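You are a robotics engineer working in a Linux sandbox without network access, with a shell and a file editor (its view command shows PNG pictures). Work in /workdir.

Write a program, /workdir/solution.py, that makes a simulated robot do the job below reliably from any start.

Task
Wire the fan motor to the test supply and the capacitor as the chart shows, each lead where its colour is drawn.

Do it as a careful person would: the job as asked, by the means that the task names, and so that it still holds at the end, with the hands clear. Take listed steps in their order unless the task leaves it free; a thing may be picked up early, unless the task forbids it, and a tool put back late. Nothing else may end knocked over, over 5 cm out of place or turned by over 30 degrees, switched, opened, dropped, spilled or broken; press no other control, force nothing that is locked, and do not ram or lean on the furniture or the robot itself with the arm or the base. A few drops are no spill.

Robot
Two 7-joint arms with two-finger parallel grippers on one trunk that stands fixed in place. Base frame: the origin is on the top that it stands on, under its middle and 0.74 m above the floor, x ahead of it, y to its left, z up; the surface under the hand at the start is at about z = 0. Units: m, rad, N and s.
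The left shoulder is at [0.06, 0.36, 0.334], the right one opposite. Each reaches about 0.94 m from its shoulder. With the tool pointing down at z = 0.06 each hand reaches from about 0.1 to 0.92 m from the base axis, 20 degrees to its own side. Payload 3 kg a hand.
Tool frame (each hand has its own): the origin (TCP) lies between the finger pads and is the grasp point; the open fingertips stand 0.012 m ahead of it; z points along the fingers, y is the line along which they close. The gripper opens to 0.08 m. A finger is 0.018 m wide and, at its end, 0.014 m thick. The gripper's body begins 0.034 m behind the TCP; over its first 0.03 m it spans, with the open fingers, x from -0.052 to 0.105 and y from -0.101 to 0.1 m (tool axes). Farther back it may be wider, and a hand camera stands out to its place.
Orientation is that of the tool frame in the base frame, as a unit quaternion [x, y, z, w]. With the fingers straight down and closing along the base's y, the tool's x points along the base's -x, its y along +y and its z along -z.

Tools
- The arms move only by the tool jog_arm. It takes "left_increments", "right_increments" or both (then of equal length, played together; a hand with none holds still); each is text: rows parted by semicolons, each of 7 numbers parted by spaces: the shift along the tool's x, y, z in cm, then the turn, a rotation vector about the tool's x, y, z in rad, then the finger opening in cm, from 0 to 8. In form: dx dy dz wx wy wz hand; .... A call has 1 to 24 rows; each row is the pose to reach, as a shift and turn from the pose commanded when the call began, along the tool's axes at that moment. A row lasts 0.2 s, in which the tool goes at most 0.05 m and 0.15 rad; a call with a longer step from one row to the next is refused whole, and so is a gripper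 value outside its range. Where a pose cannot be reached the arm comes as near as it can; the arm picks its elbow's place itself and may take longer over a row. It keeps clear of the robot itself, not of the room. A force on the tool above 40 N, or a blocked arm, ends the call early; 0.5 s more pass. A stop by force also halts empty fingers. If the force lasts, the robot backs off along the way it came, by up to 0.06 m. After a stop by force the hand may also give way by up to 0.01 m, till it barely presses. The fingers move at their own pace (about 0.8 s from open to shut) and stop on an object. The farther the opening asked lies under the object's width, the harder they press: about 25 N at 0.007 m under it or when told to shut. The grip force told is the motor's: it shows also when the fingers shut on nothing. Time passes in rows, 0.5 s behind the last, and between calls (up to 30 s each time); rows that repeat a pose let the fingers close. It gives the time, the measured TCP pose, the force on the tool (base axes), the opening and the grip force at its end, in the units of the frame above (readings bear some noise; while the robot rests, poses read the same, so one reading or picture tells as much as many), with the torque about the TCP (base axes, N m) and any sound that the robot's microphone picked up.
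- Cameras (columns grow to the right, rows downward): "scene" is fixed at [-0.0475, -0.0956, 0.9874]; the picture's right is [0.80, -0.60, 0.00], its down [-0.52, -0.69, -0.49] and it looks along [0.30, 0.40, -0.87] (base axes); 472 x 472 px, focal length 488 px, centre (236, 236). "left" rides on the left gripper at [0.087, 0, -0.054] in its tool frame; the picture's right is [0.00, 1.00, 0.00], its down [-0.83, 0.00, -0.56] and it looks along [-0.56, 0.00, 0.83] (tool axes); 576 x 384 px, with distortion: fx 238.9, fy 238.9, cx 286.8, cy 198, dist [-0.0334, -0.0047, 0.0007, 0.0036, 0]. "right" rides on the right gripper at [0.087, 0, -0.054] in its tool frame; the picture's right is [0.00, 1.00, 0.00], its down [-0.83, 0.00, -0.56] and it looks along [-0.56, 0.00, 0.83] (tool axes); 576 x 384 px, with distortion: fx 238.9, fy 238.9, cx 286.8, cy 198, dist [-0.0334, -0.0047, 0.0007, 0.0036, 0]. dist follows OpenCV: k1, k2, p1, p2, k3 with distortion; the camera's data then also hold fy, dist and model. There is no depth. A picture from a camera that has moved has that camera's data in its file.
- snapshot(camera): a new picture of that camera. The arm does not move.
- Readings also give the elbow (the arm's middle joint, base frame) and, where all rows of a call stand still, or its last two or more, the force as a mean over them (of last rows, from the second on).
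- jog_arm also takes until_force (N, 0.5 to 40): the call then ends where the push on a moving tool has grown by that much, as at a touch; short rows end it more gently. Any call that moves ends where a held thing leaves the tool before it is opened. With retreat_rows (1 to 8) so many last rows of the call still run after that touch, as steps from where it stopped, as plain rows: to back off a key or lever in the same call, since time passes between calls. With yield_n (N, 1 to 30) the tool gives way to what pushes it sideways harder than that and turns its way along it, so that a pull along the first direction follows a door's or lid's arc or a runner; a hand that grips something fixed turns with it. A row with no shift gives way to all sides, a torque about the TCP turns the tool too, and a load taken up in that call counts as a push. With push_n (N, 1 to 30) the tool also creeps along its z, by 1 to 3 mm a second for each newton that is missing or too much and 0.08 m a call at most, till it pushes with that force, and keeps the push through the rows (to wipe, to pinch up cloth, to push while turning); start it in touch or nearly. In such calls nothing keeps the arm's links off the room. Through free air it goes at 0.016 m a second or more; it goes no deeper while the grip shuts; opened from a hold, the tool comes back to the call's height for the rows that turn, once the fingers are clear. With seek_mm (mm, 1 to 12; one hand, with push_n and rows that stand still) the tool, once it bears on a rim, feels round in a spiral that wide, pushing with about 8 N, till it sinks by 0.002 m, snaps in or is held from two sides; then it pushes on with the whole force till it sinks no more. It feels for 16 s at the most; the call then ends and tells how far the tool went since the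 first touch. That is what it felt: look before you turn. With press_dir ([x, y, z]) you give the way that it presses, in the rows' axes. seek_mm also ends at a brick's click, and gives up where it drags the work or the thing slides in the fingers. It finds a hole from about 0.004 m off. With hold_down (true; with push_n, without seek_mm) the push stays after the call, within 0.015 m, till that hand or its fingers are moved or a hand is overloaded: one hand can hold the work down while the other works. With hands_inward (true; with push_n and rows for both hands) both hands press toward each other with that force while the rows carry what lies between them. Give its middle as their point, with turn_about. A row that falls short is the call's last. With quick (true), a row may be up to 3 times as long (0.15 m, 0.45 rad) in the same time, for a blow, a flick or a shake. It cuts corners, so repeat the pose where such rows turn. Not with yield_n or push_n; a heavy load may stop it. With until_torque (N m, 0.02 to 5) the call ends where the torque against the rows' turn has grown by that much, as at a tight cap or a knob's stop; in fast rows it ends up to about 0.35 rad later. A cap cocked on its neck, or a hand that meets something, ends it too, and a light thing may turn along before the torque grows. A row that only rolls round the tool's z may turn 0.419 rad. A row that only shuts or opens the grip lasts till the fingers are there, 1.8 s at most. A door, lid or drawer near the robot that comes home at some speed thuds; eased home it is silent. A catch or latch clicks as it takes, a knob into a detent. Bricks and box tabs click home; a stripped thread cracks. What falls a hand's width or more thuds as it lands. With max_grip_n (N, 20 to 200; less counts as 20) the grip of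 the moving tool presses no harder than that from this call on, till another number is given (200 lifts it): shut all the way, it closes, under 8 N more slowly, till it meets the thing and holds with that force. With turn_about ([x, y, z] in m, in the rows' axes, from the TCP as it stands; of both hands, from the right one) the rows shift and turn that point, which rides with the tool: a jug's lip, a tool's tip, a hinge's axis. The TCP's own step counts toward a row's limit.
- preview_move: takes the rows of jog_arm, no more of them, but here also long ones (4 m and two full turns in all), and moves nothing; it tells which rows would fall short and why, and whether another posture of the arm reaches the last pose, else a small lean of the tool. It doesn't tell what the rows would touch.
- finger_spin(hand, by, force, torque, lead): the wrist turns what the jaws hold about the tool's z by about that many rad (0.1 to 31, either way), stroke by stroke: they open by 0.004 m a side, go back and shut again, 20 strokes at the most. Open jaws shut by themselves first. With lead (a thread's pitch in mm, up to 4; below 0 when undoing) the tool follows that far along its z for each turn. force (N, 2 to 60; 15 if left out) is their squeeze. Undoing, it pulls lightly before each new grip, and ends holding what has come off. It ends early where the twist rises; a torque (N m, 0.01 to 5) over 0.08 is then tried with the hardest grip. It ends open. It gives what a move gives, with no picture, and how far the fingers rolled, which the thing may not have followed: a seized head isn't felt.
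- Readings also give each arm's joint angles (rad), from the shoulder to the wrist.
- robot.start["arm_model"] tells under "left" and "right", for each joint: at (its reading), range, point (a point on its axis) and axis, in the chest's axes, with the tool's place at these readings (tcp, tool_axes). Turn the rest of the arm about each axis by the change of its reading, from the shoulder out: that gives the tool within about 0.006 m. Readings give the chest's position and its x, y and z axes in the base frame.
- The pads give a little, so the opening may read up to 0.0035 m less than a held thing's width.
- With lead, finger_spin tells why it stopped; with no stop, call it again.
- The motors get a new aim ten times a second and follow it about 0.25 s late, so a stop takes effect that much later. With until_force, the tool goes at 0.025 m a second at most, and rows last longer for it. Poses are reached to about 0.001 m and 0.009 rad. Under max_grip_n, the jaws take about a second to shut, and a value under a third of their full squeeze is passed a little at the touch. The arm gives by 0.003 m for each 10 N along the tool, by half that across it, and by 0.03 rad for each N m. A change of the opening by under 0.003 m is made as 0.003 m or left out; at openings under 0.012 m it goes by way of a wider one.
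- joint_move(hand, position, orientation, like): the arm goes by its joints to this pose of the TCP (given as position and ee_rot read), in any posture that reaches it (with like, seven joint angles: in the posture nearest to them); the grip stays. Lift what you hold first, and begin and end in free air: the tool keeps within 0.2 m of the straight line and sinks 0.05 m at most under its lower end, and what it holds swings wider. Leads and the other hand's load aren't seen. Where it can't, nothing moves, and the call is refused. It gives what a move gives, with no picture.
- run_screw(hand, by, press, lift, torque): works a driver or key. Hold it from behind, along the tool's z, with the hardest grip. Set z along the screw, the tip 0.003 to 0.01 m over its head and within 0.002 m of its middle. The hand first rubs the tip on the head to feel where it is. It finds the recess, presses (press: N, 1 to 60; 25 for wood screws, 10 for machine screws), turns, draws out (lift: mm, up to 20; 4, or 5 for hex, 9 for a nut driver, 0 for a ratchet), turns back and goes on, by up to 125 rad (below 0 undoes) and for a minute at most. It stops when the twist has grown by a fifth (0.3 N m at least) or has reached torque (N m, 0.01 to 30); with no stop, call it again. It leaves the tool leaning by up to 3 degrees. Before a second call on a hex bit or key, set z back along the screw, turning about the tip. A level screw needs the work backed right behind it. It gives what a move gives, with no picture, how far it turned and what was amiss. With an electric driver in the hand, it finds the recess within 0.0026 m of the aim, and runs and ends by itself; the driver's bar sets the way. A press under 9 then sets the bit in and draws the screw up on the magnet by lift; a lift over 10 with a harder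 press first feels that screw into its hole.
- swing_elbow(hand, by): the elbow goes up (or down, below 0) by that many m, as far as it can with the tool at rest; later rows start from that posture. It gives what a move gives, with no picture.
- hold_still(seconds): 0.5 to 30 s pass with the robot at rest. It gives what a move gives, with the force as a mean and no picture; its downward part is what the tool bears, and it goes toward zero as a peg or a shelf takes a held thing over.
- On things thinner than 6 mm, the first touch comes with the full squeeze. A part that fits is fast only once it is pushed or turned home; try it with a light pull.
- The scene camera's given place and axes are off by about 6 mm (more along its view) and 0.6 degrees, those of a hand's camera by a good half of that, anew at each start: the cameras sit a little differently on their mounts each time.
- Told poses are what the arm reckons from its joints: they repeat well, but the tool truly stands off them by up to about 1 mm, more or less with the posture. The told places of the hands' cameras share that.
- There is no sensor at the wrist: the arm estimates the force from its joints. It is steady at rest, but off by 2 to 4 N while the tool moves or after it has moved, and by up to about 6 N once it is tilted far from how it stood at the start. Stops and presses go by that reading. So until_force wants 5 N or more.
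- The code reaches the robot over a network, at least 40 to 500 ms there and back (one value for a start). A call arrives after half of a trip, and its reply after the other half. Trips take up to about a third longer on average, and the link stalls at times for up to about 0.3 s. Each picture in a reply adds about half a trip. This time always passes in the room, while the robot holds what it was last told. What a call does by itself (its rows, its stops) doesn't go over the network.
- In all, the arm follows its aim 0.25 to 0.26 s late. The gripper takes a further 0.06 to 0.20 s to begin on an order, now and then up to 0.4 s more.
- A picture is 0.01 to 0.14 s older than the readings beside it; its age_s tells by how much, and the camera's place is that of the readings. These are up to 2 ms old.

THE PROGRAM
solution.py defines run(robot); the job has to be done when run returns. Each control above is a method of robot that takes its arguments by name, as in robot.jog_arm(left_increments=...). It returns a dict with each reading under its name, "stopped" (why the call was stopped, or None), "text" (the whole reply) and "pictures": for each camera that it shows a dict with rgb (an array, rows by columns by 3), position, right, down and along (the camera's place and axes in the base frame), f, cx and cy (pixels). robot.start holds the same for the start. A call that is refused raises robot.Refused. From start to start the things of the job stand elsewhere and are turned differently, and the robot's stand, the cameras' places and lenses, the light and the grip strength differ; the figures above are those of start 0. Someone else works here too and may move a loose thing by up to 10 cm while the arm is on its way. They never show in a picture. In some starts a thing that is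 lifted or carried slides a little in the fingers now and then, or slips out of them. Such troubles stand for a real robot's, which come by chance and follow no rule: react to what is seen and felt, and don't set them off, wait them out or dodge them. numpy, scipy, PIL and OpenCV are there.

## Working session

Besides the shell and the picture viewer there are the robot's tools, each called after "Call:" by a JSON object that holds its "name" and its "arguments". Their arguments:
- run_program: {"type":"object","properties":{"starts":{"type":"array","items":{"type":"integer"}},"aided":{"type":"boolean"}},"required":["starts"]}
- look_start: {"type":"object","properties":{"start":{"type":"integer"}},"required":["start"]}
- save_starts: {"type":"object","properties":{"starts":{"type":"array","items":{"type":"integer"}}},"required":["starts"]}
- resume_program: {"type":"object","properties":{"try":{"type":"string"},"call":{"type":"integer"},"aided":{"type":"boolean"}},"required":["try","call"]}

Start 0 reads:
time_s: 0.0
left_position: [0.4178, 0.4769, 0.3854]
left_ee_rot: [0.001, 1.0, 0.0, 0.0]
left_ft_force: [0.0, 0.0, 0.0]
left_wrist_torque: [0.0, 0.0, 0.0]
left_gripper_width: 0.08
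left_grasp_force: 0.0
left_joint angles: [-0.262, -0.571, -0.045, 2.485, -0.026, 1.227, -0.293]
left_elbow: [-0.0388, 0.3368, 0.645]
right_position: [0.4849, 0.0123, 0.3957]
right_ee_rot: [0.001, 1.0, 0.0, 0.0]
right_ft_force: [0.0, 0.0, 0.0]
right_wrist_torque: [0.0, 0.0, 0.0]
right_gripper_width: 0.08
right_grasp_force: 0.1
right_joint angles: [0.627, 0.014, 0.093, 1.887, -0.002, 1.241, 0.721]
right_elbow: [0.126, -0.303, 0.6491]
chest position: [0.0, -0.0001, 0.334]
chest axes: [[1.0, -0.0004, 0.0], [0.0004, 1.0, 0.0], [0.0, 0.0, 1.0]]
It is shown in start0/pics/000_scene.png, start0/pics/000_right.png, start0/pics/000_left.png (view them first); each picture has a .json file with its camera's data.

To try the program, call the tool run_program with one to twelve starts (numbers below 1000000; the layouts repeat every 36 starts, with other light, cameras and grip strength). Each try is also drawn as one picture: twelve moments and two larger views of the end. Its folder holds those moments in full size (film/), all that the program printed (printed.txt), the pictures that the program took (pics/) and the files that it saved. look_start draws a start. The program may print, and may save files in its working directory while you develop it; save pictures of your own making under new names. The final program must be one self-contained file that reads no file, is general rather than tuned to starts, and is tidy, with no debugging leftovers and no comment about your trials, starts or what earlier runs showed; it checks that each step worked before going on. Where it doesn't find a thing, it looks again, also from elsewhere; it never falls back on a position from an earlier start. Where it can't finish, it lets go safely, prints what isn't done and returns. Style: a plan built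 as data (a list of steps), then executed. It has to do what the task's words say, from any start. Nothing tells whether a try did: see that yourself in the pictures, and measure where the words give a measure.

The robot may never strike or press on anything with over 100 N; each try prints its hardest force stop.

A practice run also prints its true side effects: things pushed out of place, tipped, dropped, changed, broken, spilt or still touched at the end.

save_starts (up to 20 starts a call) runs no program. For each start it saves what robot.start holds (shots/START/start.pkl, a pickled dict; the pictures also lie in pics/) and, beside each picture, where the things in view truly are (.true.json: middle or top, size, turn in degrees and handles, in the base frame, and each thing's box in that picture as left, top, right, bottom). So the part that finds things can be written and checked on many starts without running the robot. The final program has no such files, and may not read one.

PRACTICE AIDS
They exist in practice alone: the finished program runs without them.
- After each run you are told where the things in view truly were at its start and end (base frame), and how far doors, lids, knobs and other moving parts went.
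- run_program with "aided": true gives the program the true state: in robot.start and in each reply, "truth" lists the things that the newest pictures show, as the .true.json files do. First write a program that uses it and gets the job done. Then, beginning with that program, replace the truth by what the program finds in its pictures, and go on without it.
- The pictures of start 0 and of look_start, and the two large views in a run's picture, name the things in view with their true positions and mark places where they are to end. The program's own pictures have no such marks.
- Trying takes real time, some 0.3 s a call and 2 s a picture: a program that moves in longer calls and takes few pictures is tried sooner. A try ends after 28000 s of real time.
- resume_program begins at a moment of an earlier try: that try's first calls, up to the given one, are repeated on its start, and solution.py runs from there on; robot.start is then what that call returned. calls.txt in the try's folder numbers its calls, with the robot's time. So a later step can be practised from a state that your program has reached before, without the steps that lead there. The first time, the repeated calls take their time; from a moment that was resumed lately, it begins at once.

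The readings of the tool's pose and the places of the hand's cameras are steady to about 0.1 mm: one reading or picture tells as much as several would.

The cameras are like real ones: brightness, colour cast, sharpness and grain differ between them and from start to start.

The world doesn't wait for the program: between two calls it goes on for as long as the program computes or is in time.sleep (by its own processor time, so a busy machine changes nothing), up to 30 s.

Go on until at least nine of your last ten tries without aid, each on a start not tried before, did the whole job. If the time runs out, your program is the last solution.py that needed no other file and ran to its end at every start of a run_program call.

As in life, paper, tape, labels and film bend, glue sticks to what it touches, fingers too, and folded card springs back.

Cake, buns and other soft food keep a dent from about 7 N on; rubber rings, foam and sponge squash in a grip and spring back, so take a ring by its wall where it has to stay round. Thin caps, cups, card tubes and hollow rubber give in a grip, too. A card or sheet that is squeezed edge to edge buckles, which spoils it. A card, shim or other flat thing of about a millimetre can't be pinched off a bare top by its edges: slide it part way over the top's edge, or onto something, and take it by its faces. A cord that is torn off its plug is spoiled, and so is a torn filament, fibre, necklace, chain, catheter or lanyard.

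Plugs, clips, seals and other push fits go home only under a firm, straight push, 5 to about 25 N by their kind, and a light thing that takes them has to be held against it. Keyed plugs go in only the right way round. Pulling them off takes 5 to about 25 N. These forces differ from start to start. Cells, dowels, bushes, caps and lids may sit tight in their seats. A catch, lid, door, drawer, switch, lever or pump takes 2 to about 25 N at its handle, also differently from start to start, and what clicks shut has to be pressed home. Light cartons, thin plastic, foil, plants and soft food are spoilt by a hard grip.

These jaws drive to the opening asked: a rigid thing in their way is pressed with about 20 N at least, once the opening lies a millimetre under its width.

```bash
cd /workdir; ls -laR . | head -50; for f in start0/pics/*.json; do echo $f; cat $f; echo; done; nproc; python3 -c "import cv2, scipy, numpy; print(cv2.__version__, scipy.__version__, numpy.__version__)"; pip list 2>/dev/null
```

```text
.:
total 16
drwxr-xr-x  4 agent agent 4096 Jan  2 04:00 .
drwxr-xr-x 22 root  root  4096 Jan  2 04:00 ..
drwxr-xr-x  2 agent agent 4096 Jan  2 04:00 pics
drwxr-xr-x  3 agent agent 4096 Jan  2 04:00 start0

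./pics:
total 8
drwxr-xr-x 2 agent agent 4096 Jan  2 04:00 .
drwxr-xr-x 4 agent agent 4096 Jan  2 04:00 ..

./start0:
total 12
drwxr-xr-x 3 agent agent 4096 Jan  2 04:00 .
drwxr-xr-x 4 agent agent 4096 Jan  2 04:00 ..
drwxr-xr-x 2 agent agent 4096 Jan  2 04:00 pics

./start0/pics:
total 872
drwxr-xr-x 2 agent agent   4096 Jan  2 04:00 .
drwxr-xr-x 3 agent agent   4096 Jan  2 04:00 ..
-rw-r--r-- 1 agent agent    270 Jan  1  1970 000_left.json
-rw-r--r-- 1 agent agent 312723 Jan  1  1970 000_left.png
-rw-r--r-- 1 agent agent    275 Jan  1  1970 000_right.json
-rw-r--r-- 1 agent agent 226967 Jan  1  1970 000_right.png
-rw-r--r-- 1 agent agent    199 Jan  1  1970 000_scene.json
-rw-r--r-- 1 agent agent 325102 Jan  1  1970 000_scene.png
start0/pics/000_left.json
{"position": [0.3325, 0.4774, 0.4384], "right": [-0.0004, 1.0, 0.0005], "down": [0.8277, 0.0, 0.5612], "along": [0.5612, 0.0006, -0.8277], "f": 238.9, "cx": 286.8, "cy": 198.0, "fy": 238.9, "dist": [-0.0334, -0.0047, 0.0007, 0.0036, 0], "model": "radial", "age_s": 0.11}
start0/pics/000_right.json
{"position": [0.3999, 0.0117, 0.4485], "right": [-0.0005, 1.0, 0.0007], "down": [0.8271, -0.0001, 0.5621], "along": [0.5621, 0.0009, -0.8271], "f": 238.9, "cx": 286.8, "cy": 198.0, "fy": 238.9, "dist": [-0.0334, -0.0047, 0.0007, 0.0036, 0], "model": "radial", "age_s": 0.131}
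start0/pics/000_scene.json
{"position": [-0.0475, -0.0956, 0.9874], "right": [0.7996, -0.6005, 0.0], "down": [-0.5218, -0.6948, -0.4948], "along": [0.2972, 0.3957, -0.869], "f": 487.8, "cx": 236.0, "cy": 236.0, "age_s": 0.134}
2
4.12.0 1.16.1 2.3.5
```

View /workdir/start0/pics/000_scene.png

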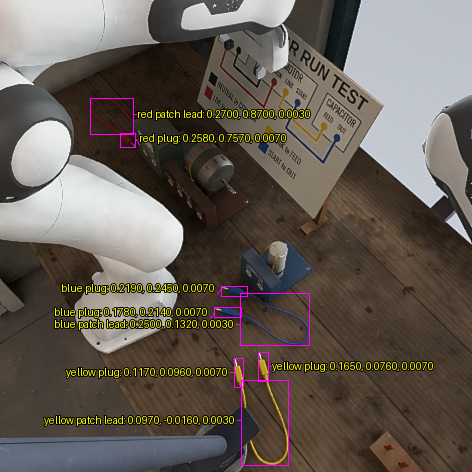

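View /workdir/start0/pics/000_right.png

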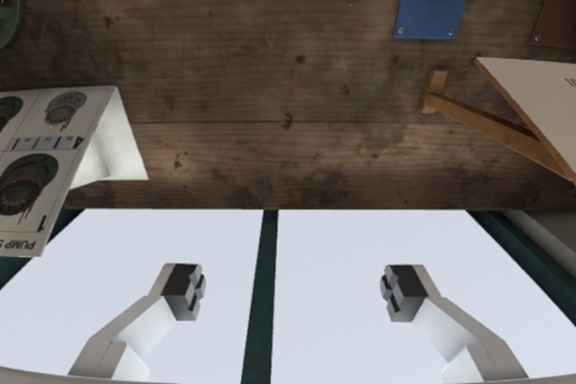

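View /workdir/start0/pics/000_left.png

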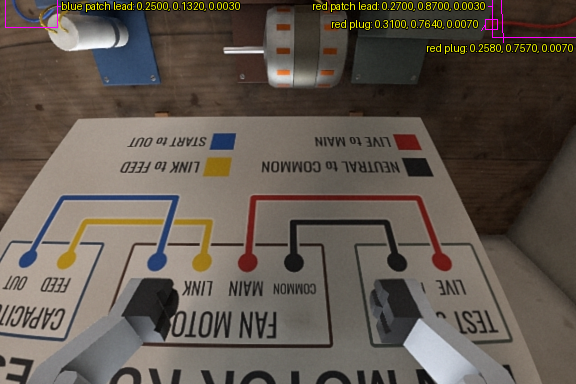

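Call:
{"name": "save_starts", "arguments": {"starts": [0,1,2,3,4,5,6,7,8,9,10,11,12,13,14,15,16,17]}}

```text
shots/0: start.pkl, pics/000_scene.true.json, pics/000_right.true.json, pics/000_left.true.json
shots/1: start.pkl, pics/000_scene.true.json, pics/000_right.true.json, pics/000_left.true.json
shots/2: start.pkl, pics/000_scene.true.json, pics/000_right.true.json, pics/000_left.true.json
shots/3: start.pkl, pics/000_scene.true.json, pics/000_right.true.json, pics/000_left.true.json
shots/4: start.pkl, pics/000_scene.true.json, pics/000_right.true.json, pics/000_left.true.json
shots/5: start.pkl, pics/000_scene.true.json, pics/000_right.true.json, pics/000_left.true.json
shots/6: start.pkl, pics/000_scene.true.json, pics/000_right.true.json, pics/000_left.true.json
shots/7: start.pkl, pics/000_scene.true.json, pics/000_right.true.json, pics/000_left.true.json
shots/8: start.pkl, pics/000_scene.true.json, pics/000_right.true.json, pics/000_left.true.json
shots/9: start.pkl, pics/000_scene.true.json, pics/000_right.true.json, pics/000_left.true.json
shots/10: start.pkl, pics/000_scene.true.json, pics/000_right.true.json, pics/000_left.true.json
shots/11: start.pkl, pics/000_scene.true.json, pics/000_right.true.json, pics/000_left.true.json
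shots/12: start.pkl, pics/000_scene.true.json, pics/000_right.true.json, pics/000_left.true.json
shots/13: start.pkl, pics/000_scene.true.json, pics/000_right.true.json, pics/000_left.true.json
shots/14: start.pkl, pics/000_scene.true.json, pics/000_right.true.json, pics/000_left.true.json
shots/15: start.pkl, pics/000_scene.true.json, pics/000_right.true.json, pics/000_left.true.json
shots/16: start.pkl, pics/000_scene.true.json, pics/000_right.true.json, pics/000_left.true.json
shots/17: start.pkl, pics/000_scene.true.json, pics/000_right.true.json, pics/000_left.true.json
```

Call:
{"name": "look_start", "arguments": {"start": 1}}

```text
time_s: 0.0
left_position: [0.0689, 0.7803, 0.4116]
left_ee_rot: [0.0, 1.0, 0.0, 0.001]
left_ft_force: [0.0, 0.0, 0.0]
left_wrist_torque: [0.0, 0.0, 0.0]
left_gripper_width: 0.0801
left_grasp_force: 0.1
left_joint angles: [-1.552, -0.436, 0.0, 2.313, 0.002, 1.265, -1.552]
left_elbow: [0.0591, 0.301, 0.655]
right_position: [0.5273, 0.1024, 0.3699]
right_ee_rot: [0.0, 1.0, 0.0, 0.0]
right_ft_force: [0.0, 0.0, 0.0]
right_wrist_torque: [0.0, 0.0, 0.0]
right_gripper_width: 0.0801
right_grasp_force: 0.0
right_joint angles: [0.7, 0.323, 0.094, 1.539, -0.031, 1.281, 0.799]
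right_elbow: [0.191, -0.2391, 0.6078]
chest position: [0.0, 0.0, 0.3341]
chest axes: [[1.0, -0.0004, 0.0], [0.0004, 1.0, 0.0], [0.0, 0.0, 1.0]]
pictures: runs/002_start1/pics/000_scene.png, runs/002_start1/pics/000_right.png, runs/002_start1/pics/000_left.png
```

Call:
{"name": "save_starts", "arguments": {"starts": [18,19,20,21,22,23,24,25,26,27,28,29,30,31,32,33,34,35]}}

```text
shots/18: start.pkl, pics/000_scene.true.json, pics/000_right.true.json, pics/000_left.true.json
shots/19: start.pkl, pics/000_scene.true.json, pics/000_right.true.json, pics/000_left.true.json
shots/20: start.pkl, pics/000_scene.true.json, pics/000_right.true.json, pics/000_left.true.json
shots/21: start.pkl, pics/000_scene.true.json, pics/000_right.true.json, pics/000_left.true.json
shots/22: start.pkl, pics/000_scene.true.json, pics/000_right.true.json, pics/000_left.true.json
shots/23: start.pkl, pics/000_scene.true.json, pics/000_right.true.json, pics/000_left.true.json
shots/24: start.pkl, pics/000_scene.true.json, pics/000_right.true.json, pics/000_left.true.json
shots/25: start.pkl, pics/000_scene.true.json, pics/000_right.true.json, pics/000_left.true.json
shots/26: start.pkl, pics/000_scene.true.json, pics/000_right.true.json, pics/000_left.true.json
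shots/27: start.pkl, pics/000_scene.true.json, pics/000_right.true.json, pics/000_left.true.json
shots/28: start.pkl, pics/000_scene.true.json, pics/000_right.true.json, pics/000_left.true.json
shots/29: start.pkl, pics/000_scene.true.json, pics/000_right.true.json, pics/000_left.true.json
shots/30: start.pkl, pics/000_scene.true.json, pics/000_right.true.json, pics/000_left.true.json
shots/31: start.pkl, pics/000_scene.true.json, pics/000_right.true.json, pics/000_left.true.json
shots/32: start.pkl, pics/000_scene.true.json, pics/000_right.true.json, pics/000_left.true.json
shots/33: start.pkl, pics/000_scene.true.json, pics/000_right.true.json, pics/000_left.true.json
shots/34: start.pkl, pics/000_scene.true.json, pics/000_right.true.json, pics/000_left.true.json
shots/35: start.pkl, pics/000_scene.true.json, pics/000_right.true.json, pics/000_left.true.json
```

```bash
cd /workdir; ls shots/0 shots/0/pics; for f in shots/0/pics/*.true.json; do echo $f; cat $f; echo; done; python3 -c "
import pickle
d=pickle.load(open('shots/0/start.pkl','rb'))
for k,v in d.items():
    if k=='pictures':
        for c,p in v.items(): print(c,{a:(b if a!='rgb' else b.shape) for a,b in p.items()})
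    else: print(k,repr(v))
"
```

```text
shots/0:
pics
start.pkl

shots/0/pics:
000_left.json
000_left.png
000_left.true.json
000_right.json
000_right.png
000_right.true.json
000_scene.json
000_scene.png
000_scene.true.json
shots/0/pics/000_left.true.json
{"time_s": 0.0, "things": [{"name": "red patch lead", "centre": [0.27, 0.87, 0.003], "corners": [[0.254, 0.786, 0.007], [0.306, 0.793, 0.007], [0.285, 0.932, 0.002], [0.24, 0.927, 0.002]], "top_z": 0.007, "box": [492, -22, 597, 37]}, {"name": "red plug", "centre": [0.258, 0.757, 0.007], "size": [0.013, 0.013, 0.06], "yaw": -173.0, "tilt": 90, "foot_top_z": [0.0, 0.013], "box": [500, -21, 507, -15]}, {"name": "red plug", "centre": [0.31, 0.764, 0.007], "size": [0.013, 0.013, 0.06], "yaw": -173.0, "tilt": 90, "foot_top_z": [0.0, 0.013], "box": [485, 19, 497, 29]}, {"name": "yellow patch lead", "centre": [0.097, -0.016, 0.003], "corners": [[0.095, -0.079, 0.002], [0.153, 0.049, 0.007], [0.106, 0.07, 0.007], [0.054, -0.062, 0.002]], "top_z": 0.007}, {"name": "yellow plug", "centre": [0.117, 0.096, 0.007], "size": [0.013, 0.013, 0.06], "yaw": -23.0, "tilt": 90, "foot_top_z": [0.0, 0.013]}, {"name": "yellow plug", "centre": [0.165, 0.076, 0.007], "size": [0.013, 0.013, 0.06], "yaw": -23.0, "tilt": 90, "foot_top_z": [0.0, 0.013]}, {"name": "blue patch lead", "centre": [0.25, 0.132, 0.003], "corners": [[0.254, 0.067, 0.002], [0.292, 0.082, 0.002], [0.237, 0.221, 0.007], [0.195, 0.19, 0.007]], "top_z": 0.007, "box": [5, -14, 57, 27]}, {"name": "blue plug", "centre": [0.178, 0.214, 0.007], "size": [0.013, 0.013, 0.06], "yaw": 37.0, "tilt": 90, "foot_top_z": [0.0, 0.013]}, {"name": "blue plug", "centre": [0.219, 0.245, 0.007], "size": [0.013, 0.013, 0.06], "yaw": 37.0, "tilt": 90, "foot_top_z": [0.0, 0.013]}]}
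shots/0/pics/000_right.true.json
{"time_s": 0.0, "things": [{"name": "red patch lead", "centre": [0.27, 0.87, 0.003], "corners": [[0.254, 0.786, 0.007], [0.306, 0.793, 0.007], [0.285, 0.932, 0.002], [0.24, 0.927, 0.002]], "top_z": 0.007}, {"name": "red plug", "centre": [0.258, 0.757, 0.007], "size": [0.013, 0.013, 0.06], "yaw": -173.0, "tilt": 90, "foot_top_z": [0.0, 0.013]}, {"name": "red plug", "centre": [0.31, 0.764, 0.007], "size": [0.013, 0.013, 0.06], "yaw": -173.0, "tilt": 90, "foot_top_z": [0.0, 0.013]}, {"name": "yellow patch lead", "centre": [0.097, -0.016, 0.003], "corners": [[0.095, -0.079, 0.002], [0.153, 0.049, 0.007], [0.106, 0.07, 0.007], [0.054, -0.062, 0.002]], "top_z": 0.007}, {"name": "yellow plug", "centre": [0.117, 0.096, 0.007], "size": [0.013, 0.013, 0.06], "yaw": -23.0, "tilt": 90, "foot_top_z": [0.0, 0.013]}, {"name": "yellow plug", "centre": [0.165, 0.076, 0.007], "size": [0.013, 0.013, 0.06], "yaw": -23.0, "tilt": 90, "foot_top_z": [0.0, 0.013]}, {"name": "blue patch lead", "centre": [0.25, 0.132, 0.003], "corners": [[0.254, 0.067, 0.002], [0.292, 0.082, 0.002], [0.237, 0.221, 0.007], [0.195, 0.19, 0.007]], "top_z": 0.007}, {"name": "blue plug", "centre": [0.178, 0.214, 0.007], "size": [0.013, 0.013, 0.06], "yaw": 37.0, "tilt": 90, "foot_top_z": [0.0, 0.013]}, {"name": "blue plug", "centre": [0.219, 0.245, 0.007], "size": [0.013, 0.013, 0.06], "yaw": 37.0, "tilt": 90, "foot_top_z": [0.0, 0.013]}]}
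shots/0/pics/000_scene.true.json
{"time_s": 0.0, "things": [{"name": "red patch lead", "centre": [0.27, 0.87, 0.003], "corners": [[0.254, 0.786, 0.007], [0.306, 0.793, 0.007], [0.285, 0.932, 0.002], [0.24, 0.927, 0.002]], "top_z": 0.007, "box": [90, 98, 133, 134]}, {"name": "red plug", "centre": [0.258, 0.757, 0.007], "size": [0.013, 0.013, 0.06], "yaw": -173.0, "tilt": 90, "foot_top_z": [0.0, 0.013], "box": [120, 133, 135, 147]}, {"name": "red plug", "centre": [0.31, 0.764, 0.007], "size": [0.013, 0.013, 0.06], "yaw": -173.0, "tilt": 90, "foot_top_z": [0.0, 0.013]}, {"name": "yellow patch lead", "centre": [0.097, -0.016, 0.003], "corners": [[0.095, -0.079, 0.002], [0.153, 0.049, 0.007], [0.106, 0.07, 0.007], [0.054, -0.062, 0.002]], "top_z": 0.007, "box": [241, 380, 288, 465]}, {"name": "yellow plug", "centre": [0.117, 0.096, 0.007], "size": [0.013, 0.013, 0.06], "yaw": -23.0, "tilt": 90, "foot_top_z": [0.0, 0.013], "box": [234, 358, 243, 387]}, {"name": "yellow plug", "centre": [0.165, 0.076, 0.007], "size": [0.013, 0.013, 0.06], "yaw": -23.0, "tilt": 90, "foot_top_z": [0.0, 0.013], "box": [258, 352, 268, 381]}, {"name": "blue patch lead", "centre": [0.25, 0.132, 0.003], "corners": [[0.254, 0.067, 0.002], [0.292, 0.082, 0.002], [0.237, 0.221, 0.007], [0.195, 0.19, 0.007]], "top_z": 0.007, "box": [240, 293, 309, 345]}, {"name": "blue plug", "centre": [0.178, 0.214, 0.007], "size": [0.013, 0.013, 0.06], "yaw": 37.0, "tilt": 90, "foot_top_z": [0.0, 0.013], "box": [214, 307, 241, 317]}, {"name": "blue plug", "centre": [0.219, 0.245, 0.007], "size": [0.013, 0.013, 0.06], "yaw": 37.0, "tilt": 90, "foot_top_z": [0.0, 0.013], "box": [221, 286, 247, 296]}]}
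stopped None
text 'time_s: 0.0\nleft_position: [0.4178, 0.4769, 0.3854]\nleft_ee_rot: [0.001, 1.0, 0.0, 0.0]\nleft_ft_force: [0.0, 0.0, 0.0]\nleft_wrist_torque: [0.0, 0.0, 0.0]\nleft_gripper_width: 0.08\nleft_grasp_force: 0.0\nleft_joint angles: [-0.262, -0.571, -0.045, 2.485, -0.026, 1.227, -0.293]\nleft_elbow: [-0.0388, 0.3368, 0.645]\nright_position: [0.4849, 0.0123, 0.3957]\nright_ee_rot: [0.001, 1.0, 0.0, 0.0]\nright_ft_force: [0.0, 0.0, 0.0]\nright_wrist_torque: [0.0, 0.0, 0.0]\nright_gripper_width: 0.08\nright_grasp_force: 0.1\nright_joint angles: [0.627, 0.014, 0.093, 1.887, -0.002, 1.241, 0.721]\nright_elbow: [0.126, -0.303, 0.6491]\nchest position: [0.0, -0.0001, 0.334]\nchest axes: [[1.0, -0.0004, 0.0], [0.0004, 1.0, 0.0], [0.0, 0.0, 1.0]]'
time_s 0.0
left_position [0.4178, 0.4769, 0.3854]
left_ee_rot [0.001, 1.0, 0.0, 0.0]
left_ft_force [0.0, 0.0, 0.0]
left_wrist_torque [0.0, 0.0, 0.0]
left_gripper_width 0.08
left_grasp_force 0.0
left_joint angles [-0.262, -0.571, -0.045, 2.485, -0.026, 1.227, -0.293]
left_elbow [-0.0388, 0.3368, 0.645]
right_position [0.4849, 0.0123, 0.3957]
right_ee_rot [0.001, 1.0, 0.0, 0.0]
right_ft_force [0.0, 0.0, 0.0]
right_wrist_torque [0.0, 0.0, 0.0]
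right_gripper_width 0.08
right_grasp_force 0.1
right_joint angles [0.627, 0.014, 0.093, 1.887, -0.002, 1.241, 0.721]
right_elbow [0.126, -0.303, 0.6491]
chest position [0.0, -0.0001, 0.334]
chest axes [[1.0, -0.0004, 0.0], [0.0004, 1.0, 0.0], [0.0, 0.0, 1.0]]
scene {'position': array([-0.0475, -0.0956,  0.9874]), 'right': array([ 0.7996, -0.6005,  0.    ]), 'down': array([-0.5218, -0.6948, -0.4948]), 'along': array([ 0.2972,  0.3957, -0.869 ]), 'f': 487.8, 'cx': 236.0, 'cy': 236.0, 'age_s': 0.134, 'rgb': (472, 472, 3)}
right {'position': array([0.3999, 0.0117, 0.4485]), 'right': array([-5.e-04,  1.e+00,  7.e-04]), 'down': array([ 8.271e-01, -1.000e-04,  5.621e-01]), 'along': array([ 0.5621,  0.0009, -0.8271]), 'f': 238.9, 'cx': 286.8, 'cy': 198.0, 'fy': 238.9, 'dist': array([-0.0334, -0.0047,  0.0007,  0.0036,  0.    ]), 'model': 'radial', 'age_s': 0.131, 'rgb': (384, 576, 3)}
left {'position': array([0.3325, 0.4774, 0.4384]), 'right': array([-4.e-04,  1.e+00,  5.e-04]), 'down': array([0.8277, 0.    , 0.5612]), 'along': array([ 5.612e-01,  6.000e-04, -8.277e-01]), 'f': 238.9, 'cx': 286.8, 'cy': 198.0, 'fy': 238.9, 'dist': array([-0.0334, -0.0047,  0.0007,  0.0036,  0.    ]), 'model': 'radial', 'age_s': 0.11, 'rgb': (384, 576, 3)}
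arm_model {'left': {'at': [-0.26232, -0.57037, -0.04625, 2.48535, -0.0267, 1.22627, -0.29287], 'range': [[-2.86234, 2.86234], [-1.72788, 1.72788], [-2.86234, 2.86234], [0.10472, 3.03687], [-2.86234, 2.86234], [-0.57596, 3.12414], [-3.64774, 2.07694]], 'point': [[0.06, 0.36, 0.0], [0.06, 0.36, 0.0], [-0.1048, 0.3158, 0.266], [-0.0388, 0.3374, 0.3105], [0.3334, 0.4517, 0.2584], [0.3334, 0.4517, 0.2584], [0.4176, 0.477, 0.1514]], 'axis': [[0.0, 0.0, -1.0], [-0.2593, 0.9658, 0.0], [0.5215, 0.14, -0.8417], [-0.2965, 0.9547, -0.0249], [-0.9013, -0.2711, 0.3378], [-0.288, 0.9576, 0.0001], [0.0001, -0.0001, 1.0]], 'slides': [False, False, False, False, False, False, False], 'tcp': [0.4176, 0.477, 0.0514], 'tool_axes': [[-1.0, 0.0007, 0.0001], [0.0007, 1.0, 0.0001], [-0.0001, 0.0001, -1.0]]}, 'right': {'at': [0.62675, 0.01431, 0.09338, 1.88618, -0.00157, 1.24041, 0.72134], 'range': [[-2.86234, 2.86234], [-1.72788, 1.72788], [-2.86234, 2.86234], [0.10472, 3.03687], [-2.86234, 2.86234], [-0.57596, 3.12414], [-3.64774, 2.07694]], 'point': [[0.06, -0.36, 0.0], [0.06, -0.36, 0.0], [0.0636, -0.3574, 0.316], [0.1257, -0.303, 0.3148], [0.4188, -0.0457, 0.2686], [0.4188, -0.0457, 0.2686], [0.485, 0.0124, 0.1617]], 'axis': [[0.0, 0.0, 1.0], [-0.5866, 0.8099, 0.0], [0.0115, 0.0084, 0.9999], [-0.6595, 0.7517, 0.0013], [0.711, 0.6243, -0.3237], [-0.6599, 0.7514, -0.0002], [0.0008, 0.0004, -1.0]], 'slides': [False, False, False, False, False, False, False], 'tcp': [0.4851, 0.0125, 0.0617], 'tool_axes': [[-1.0, 0.0006, -0.0008], [0.0006, 1.0, 0.0004], [0.0008, 0.0004, -1.0]]}}
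```

View /workdir/runs/002_start1/pics/000_scene.png

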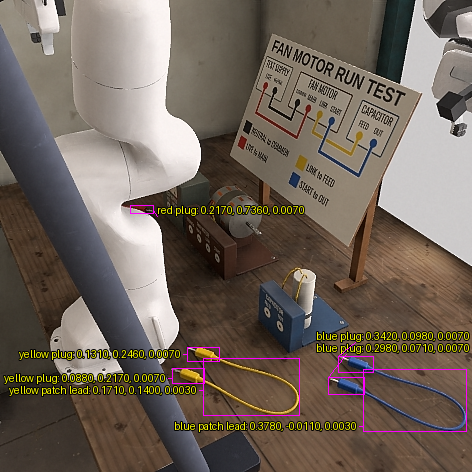

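```bash
cd /workdir; mkdir -p my; cat > my/mont.py <<'E'
import pickle, numpy as np, cv2, json
for g in range(4):
    ims=[]
    for s in range(g*9,g*9+9):
        d=pickle.load(open(f'shots/{s}/start.pkl','rb'))
        im=d['pictures']['scene']['rgb'][:,:,::-1].copy()
        im=cv2.resize(im,(560,560),interpolation=cv2.INTER_CUBIC)
        cv2.putText(im,str(s),(5,25),0,0.9,(0,255,0),2)
        ims.append(im)
    cv2.imwrite(f'my/scene{g}.png',np.vstack([np.hstack(ims[i*3:i*3+3]) for i in range(3)]))
for s in range(36):
    d=pickle.load(open(f'shots/{s}/start.pkl','rb'))
    p=d['pictures']['scene']
    print(s,p['rgb'].shape,p['position'],p['along'],p['f'],'dist' in p, d['left_position'],d['right_position'],d['left_ee_rot'], d['chest position'], d['pictures']['left']['rgb'].shape,d['pictures']['left']['f'])
E
python3 my/mont.py
```

```text
0 (472, 472, 3) [-0.0475 -0.0956  0.9874] [ 0.2972  0.3957 -0.869 ] 487.8 False [0.4178, 0.4769, 0.3854] [0.4849, 0.0123, 0.3957] [0.001, 1.0, 0.0, 0.0] [0.0, -0.0001, 0.334] (384, 576, 3) 238.9
1 (472, 472, 3) [-0.1419 -0.3284  0.6902] [ 0.4113  0.7155 -0.5647] 528.7 False [0.0689, 0.7803, 0.4116] [0.5273, 0.1024, 0.3699] [0.0, 1.0, 0.0, 0.001] [0.0, 0.0, 0.3341] (384, 576, 3) 238.9
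2 (472, 472, 3) [-0.1125  0.0391  0.8843] [ 0.3104  0.2558 -0.9156] 192.3 False [0.2909, 0.4311, 0.3531] [0.4767, 0.088, 0.3567] [0.0, 1.0, 0.0, 0.0] [0.0001, 0.0, 0.3341] (384, 576, 3) 238.9
3 (472, 472, 3) [-0.1132  0.045   0.8871] [ 0.3193  0.3068 -0.8966] 181.3 False [0.0696, 0.7798, 0.3331] [0.4814, 0.0596, 0.3958] [0.0, 1.0, 0.0, -0.001] [0.0, 0.0, 0.334] (384, 576, 3) 238.9
4 (472, 472, 3) [-0.1093  0.0367  0.8852] [ 0.3369  0.2437 -0.9095] 205.7 False [0.3778, 0.5556, 0.4053] [0.5244, 0.0439, 0.35] [0.0, 1.0, 0.0, 0.0] [0.0001, 0.0002, 0.334] (384, 576, 3) 238.9
5 (472, 472, 3) [-0.0726  0.6131  1.1128] [ 0.2672 -0.1873 -0.9453] 361.1 False [0.4392, 0.508, 0.3323] [0.4787, 0.0789, 0.4003] [0.001, 1.0, 0.0, 0.0] [-0.0, -0.0002, 0.334] (384, 576, 3) 238.9
6 (472, 472, 3) [-0.1006  0.0439  0.896 ] [ 0.4454  0.3286 -0.8328] 240.8 False [0.0691, 0.7793, 0.3674] [0.5591, 0.0271, 0.4123] [0.0, 1.0, 0.0, -0.001] [-0.0001, -0.0, 0.3341] (384, 576, 3) 238.9
7 (472, 472, 3) [-0.111   0.0415  0.8864] [ 0.3313  0.2798 -0.9011] 186.7 False [0.3304, 0.4454, 0.3307] [0.5128, 0.0985, 0.4025] [0.0, 1.0, -0.001, 0.0] [0.0001, -0.0001, 0.3341] (384, 576, 3) 238.9
8 (472, 472, 3) [-0.1737  0.3565  1.4653] [ 0.2935  0.0706 -0.9533] 489.5 False [0.3888, 0.4951, 0.3884] [0.4841, 0.0344, 0.3803] [0.0, 1.0, -0.001, -0.001] [0.0001, 0.0001, 0.3341] (384, 576, 3) 238.9
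9 (472, 472, 3) [-0.1103  0.0428  0.8877] [ 0.3426  0.2946 -0.8921] 183.3 False [0.4245, 0.5325, 0.415] [0.5849, 0.0516, 0.3185] [0.0, 1.0, 0.0, 0.0] [0.0, -0.0001, 0.3341] (384, 576, 3) 238.9
10 (472, 472, 3) [-0.1146  0.0466  0.8873] [ 0.3109  0.3188 -0.8954] 218.7 False [0.4119, 0.4265, 0.4149] [0.4822, 0.0527, 0.3987] [0.001, 1.0, 0.0, -0.001] [0.0001, 0.0001, 0.3341] (384, 576, 3) 238.9
11 (472, 472, 3) [-0.1075  0.0333  0.8848] [ 0.3471  0.2199 -0.9117] 204.9 False [0.4091, 0.5577, 0.4094] [0.4834, 0.042, 0.3895] [0.0, 1.0, -0.001, -0.001] [0.0001, 0.0, 0.3339] (384, 576, 3) 238.9
12 (472, 472, 3) [-0.0397 -0.2033  0.9131] [ 0.4064  0.4884 -0.7722] 411.2 False [0.4017, 0.5381, 0.3845] [0.5695, 0.0029, 0.3534] [0.001, 1.0, 0.0, 0.0] [0.0, -0.0002, 0.334] (384, 576, 3) 238.9
13 (472, 472, 3) [-0.2086  0.8804  0.9608] [ 0.4533 -0.3607 -0.8151] 398.5 False [0.403, 0.4771, 0.4084] [0.552, 0.0928, 0.356] [0.0, 1.0, 0.0, 0.001] [0.0001, 0.0002, 0.3342] (384, 576, 3) 238.9
14 (472, 472, 3) [-0.1072  0.0476  0.893 ] [ 0.3857  0.3473 -0.8548] 181.5 False [0.0691, 0.7796, 0.3497] [0.5222, 0.037, 0.38] [0.0, 1.0, 0.0, 0.0] [0.0001, -0.0002, 0.334] (384, 576, 3) 238.9
15 (472, 472, 3) [-0.1102  0.0366  0.8846] [ 0.3275  0.241  -0.9136] 218.6 False [0.2817, 0.4379, 0.3436] [0.555, 0.0736, 0.3068] [0.0, 1.0, 0.0, 0.0] [-0.0, 0.0, 0.334] (384, 576, 3) 238.9
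16 (472, 472, 3) [-0.1124  0.0407  0.8851] [ 0.3156  0.2695 -0.9098] 234.5 False [0.0692, 0.7799, 0.415] [0.4811, 0.0634, 0.3702] [0.0, 1.0, 0.0, 0.0] [0.0002, 0.0001, 0.334] (384, 576, 3) 238.9
17 (472, 472, 3) [-0.1097  0.042   0.8877] [ 0.3464  0.2898 -0.8922] 204.1 False [0.0687, 0.78, 0.3507] [0.5754, 0.0533, 0.3248] [0.0, 1.0, 0.0, 0.0] [0.0002, 0.0001, 0.334] (384, 576, 3) 238.9
18 (472, 472, 3) [-0.1491 -0.322   0.6831] [ 0.4166  0.6882 -0.594 ] 397.5 False [0.0683, 0.7797, 0.3866] [0.5405, 0.1064, 0.3435] [-0.001, 1.0, 0.001, 0.001] [-0.0001, -0.0001, 0.3342] (384, 576, 3) 238.9
19 (472, 472, 3) [-0.1074  0.038   0.887 ] [ 0.3585  0.2588 -0.8969] 207.3 False [0.3208, 0.4815, 0.3897] [0.6162, 0.0374, 0.3216] [0.0, 1.0, 0.0, 0.0] [-0.0001, -0.0002, 0.3341] (384, 576, 3) 238.9
20 (472, 472, 3) [-0.1014  0.0426  0.8943] [ 0.4331  0.314  -0.8449] 194.7 False [0.069, 0.7801, 0.363] [0.5749, 0.1056, 0.3225] [0.0, 1.0, 0.0, 0.0] [-0.0001, 0.0001, 0.334] (384, 576, 3) 238.9
21 (472, 472, 3) [-0.1121  0.0428  0.8865] [ 0.325   0.2897 -0.9003] 187.7 False [0.0692, 0.7796, 0.3637] [0.5262, 0.0855, 0.3742] [0.001, 1.0, 0.0, 0.0] [0.0002, -0.0001, 0.3339] (384, 576, 3) 238.9
22 (472, 472, 3) [-0.1097  0.0411  0.8871] [ 0.3435  0.28   -0.8964] 191.0 False [0.3715, 0.4677, 0.3333] [0.485, 0.0259, 0.395] [0.0, 1.0, 0.0, 0.0] [-0.0002, -0.0001, 0.3339] (384, 576, 3) 238.9
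23 (472, 472, 3) [-0.1106  0.0377  0.8848] [ 0.3262  0.2489 -0.9119] 207.0 False [0.3428, 0.5183, 0.3328] [0.5374, 0.0507, 0.3423] [0.001, 1.0, 0.0, -0.001] [-0.0, -0.0001, 0.3339] (384, 576, 3) 238.9
24 (472, 472, 3) [-0.0283 -0.2298  0.8883] [ 0.2962  0.5775 -0.7608] 463.9 False [0.4031, 0.5019, 0.4144] [0.4847, 0.0183, 0.3612] [-0.001, 1.0, -0.001, -0.001] [0.0, 0.0, 0.3339] (384, 576, 3) 238.9
25 (472, 472, 3) [-0.1065  0.038   0.8877] [ 0.3677  0.2612 -0.8925] 184.6 False [0.069, 0.7793, 0.3601] [0.5542, 0.077, 0.3426] [0.0, 1.0, -0.001, 0.0] [0.0001, 0.0001, 0.334] (384, 576, 3) 238.9
26 (472, 472, 3) [-0.0208 -0.1239  0.9631] [ 0.2703  0.4381 -0.8573] 527.3 False [0.3986, 0.4169, 0.4082] [0.4842, 0.0312, 0.3936] [0.0, 1.0, 0.0, -0.001] [0.0, 0.0001, 0.3337] (384, 576, 3) 238.9
27 (472, 472, 3) [-0.1162  0.0449  0.8853] [ 0.2919  0.2981 -0.9088] 241.9 False [0.0691, 0.7796, 0.3699] [0.5718, 0.0051, 0.4088] [0.0, 1.0, 0.0, 0.0] [-0.0001, 0.0001, 0.334] (384, 576, 3) 238.9
28 (472, 472, 3) [-0.1632  0.9118  0.976 ] [ 0.3555 -0.3929 -0.8481] 432.7 False [0.2988, 0.4594, 0.3734] [0.4768, 0.0893, 0.3658] [0.0, 1.0, 0.0, 0.0] [-0.0001, -0.0, 0.334] (384, 576, 3) 238.9
29 (472, 472, 3) [-0.098   0.7235  1.114 ] [ 0.2608 -0.1091 -0.9592] 446.0 False [0.3946, 0.4066, 0.4153] [0.4762, 0.0927, 0.3703] [0.0, 1.0, 0.0, 0.001] [-0.0001, 0.0, 0.3341] (384, 576, 3) 238.9
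30 (472, 472, 3) [-0.1099  0.0436  0.8884] [ 0.3481  0.3021 -0.8874] 195.3 False [0.3398, 0.4913, 0.3499] [0.4805, 0.064, 0.3732] [0.0, 1.0, 0.0, 0.0] [0.0, 0.0, 0.3338] (384, 576, 3) 238.9
31 (472, 472, 3) [-0.1078  0.0423  0.8891] [ 0.366   0.2958 -0.8824] 201.4 False [0.3329, 0.5153, 0.3288] [0.476, 0.0922, 0.3868] [0.0, 1.0, 0.0, 0.0] [0.0001, -0.0001, 0.3339] (384, 576, 3) 238.9
32 (472, 472, 3) [-0.1131  0.0346  0.8819] [ 0.2941  0.2165 -0.9309] 204.3 False [0.069, 0.7796, 0.4151] [0.6294, 0.0153, 0.3145] [0.001, 1.0, 0.001, -0.003] [0.0001, 0.0001, 0.334] (384, 576, 3) 238.9
33 (472, 472, 3) [-0.1112  0.0426  0.887 ] [ 0.3327  0.2899 -0.8974] 181.6 False [0.0693, 0.7798, 0.4102] [0.549, 0.1084, 0.3193] [0.001, 1.0, 0.0, 0.0] [-0.0001, 0.0001, 0.334] (384, 576, 3) 238.9
34 (472, 472, 3) [-0.1098  0.0402  0.8866] [ 0.3405  0.2725 -0.8999] 196.5 False [0.0684, 0.7793, 0.3668] [0.4793, 0.0764, 0.3592] [-0.001, 1.0, -0.001, 0.001] [0.0002, 0.0001, 0.3341] (384, 576, 3) 238.9
35 (472, 472, 3) [-0.0991  0.0401  0.8949] [ 0.4524  0.2981 -0.8405] 202.1 False [0.0683, 0.7797, 0.4022] [0.6104, 0.0444, 0.3493] [0.0, 1.0, 0.001, 0.0] [-0.0001, -0.0001, 0.334] (384, 576, 3) 238.9
```

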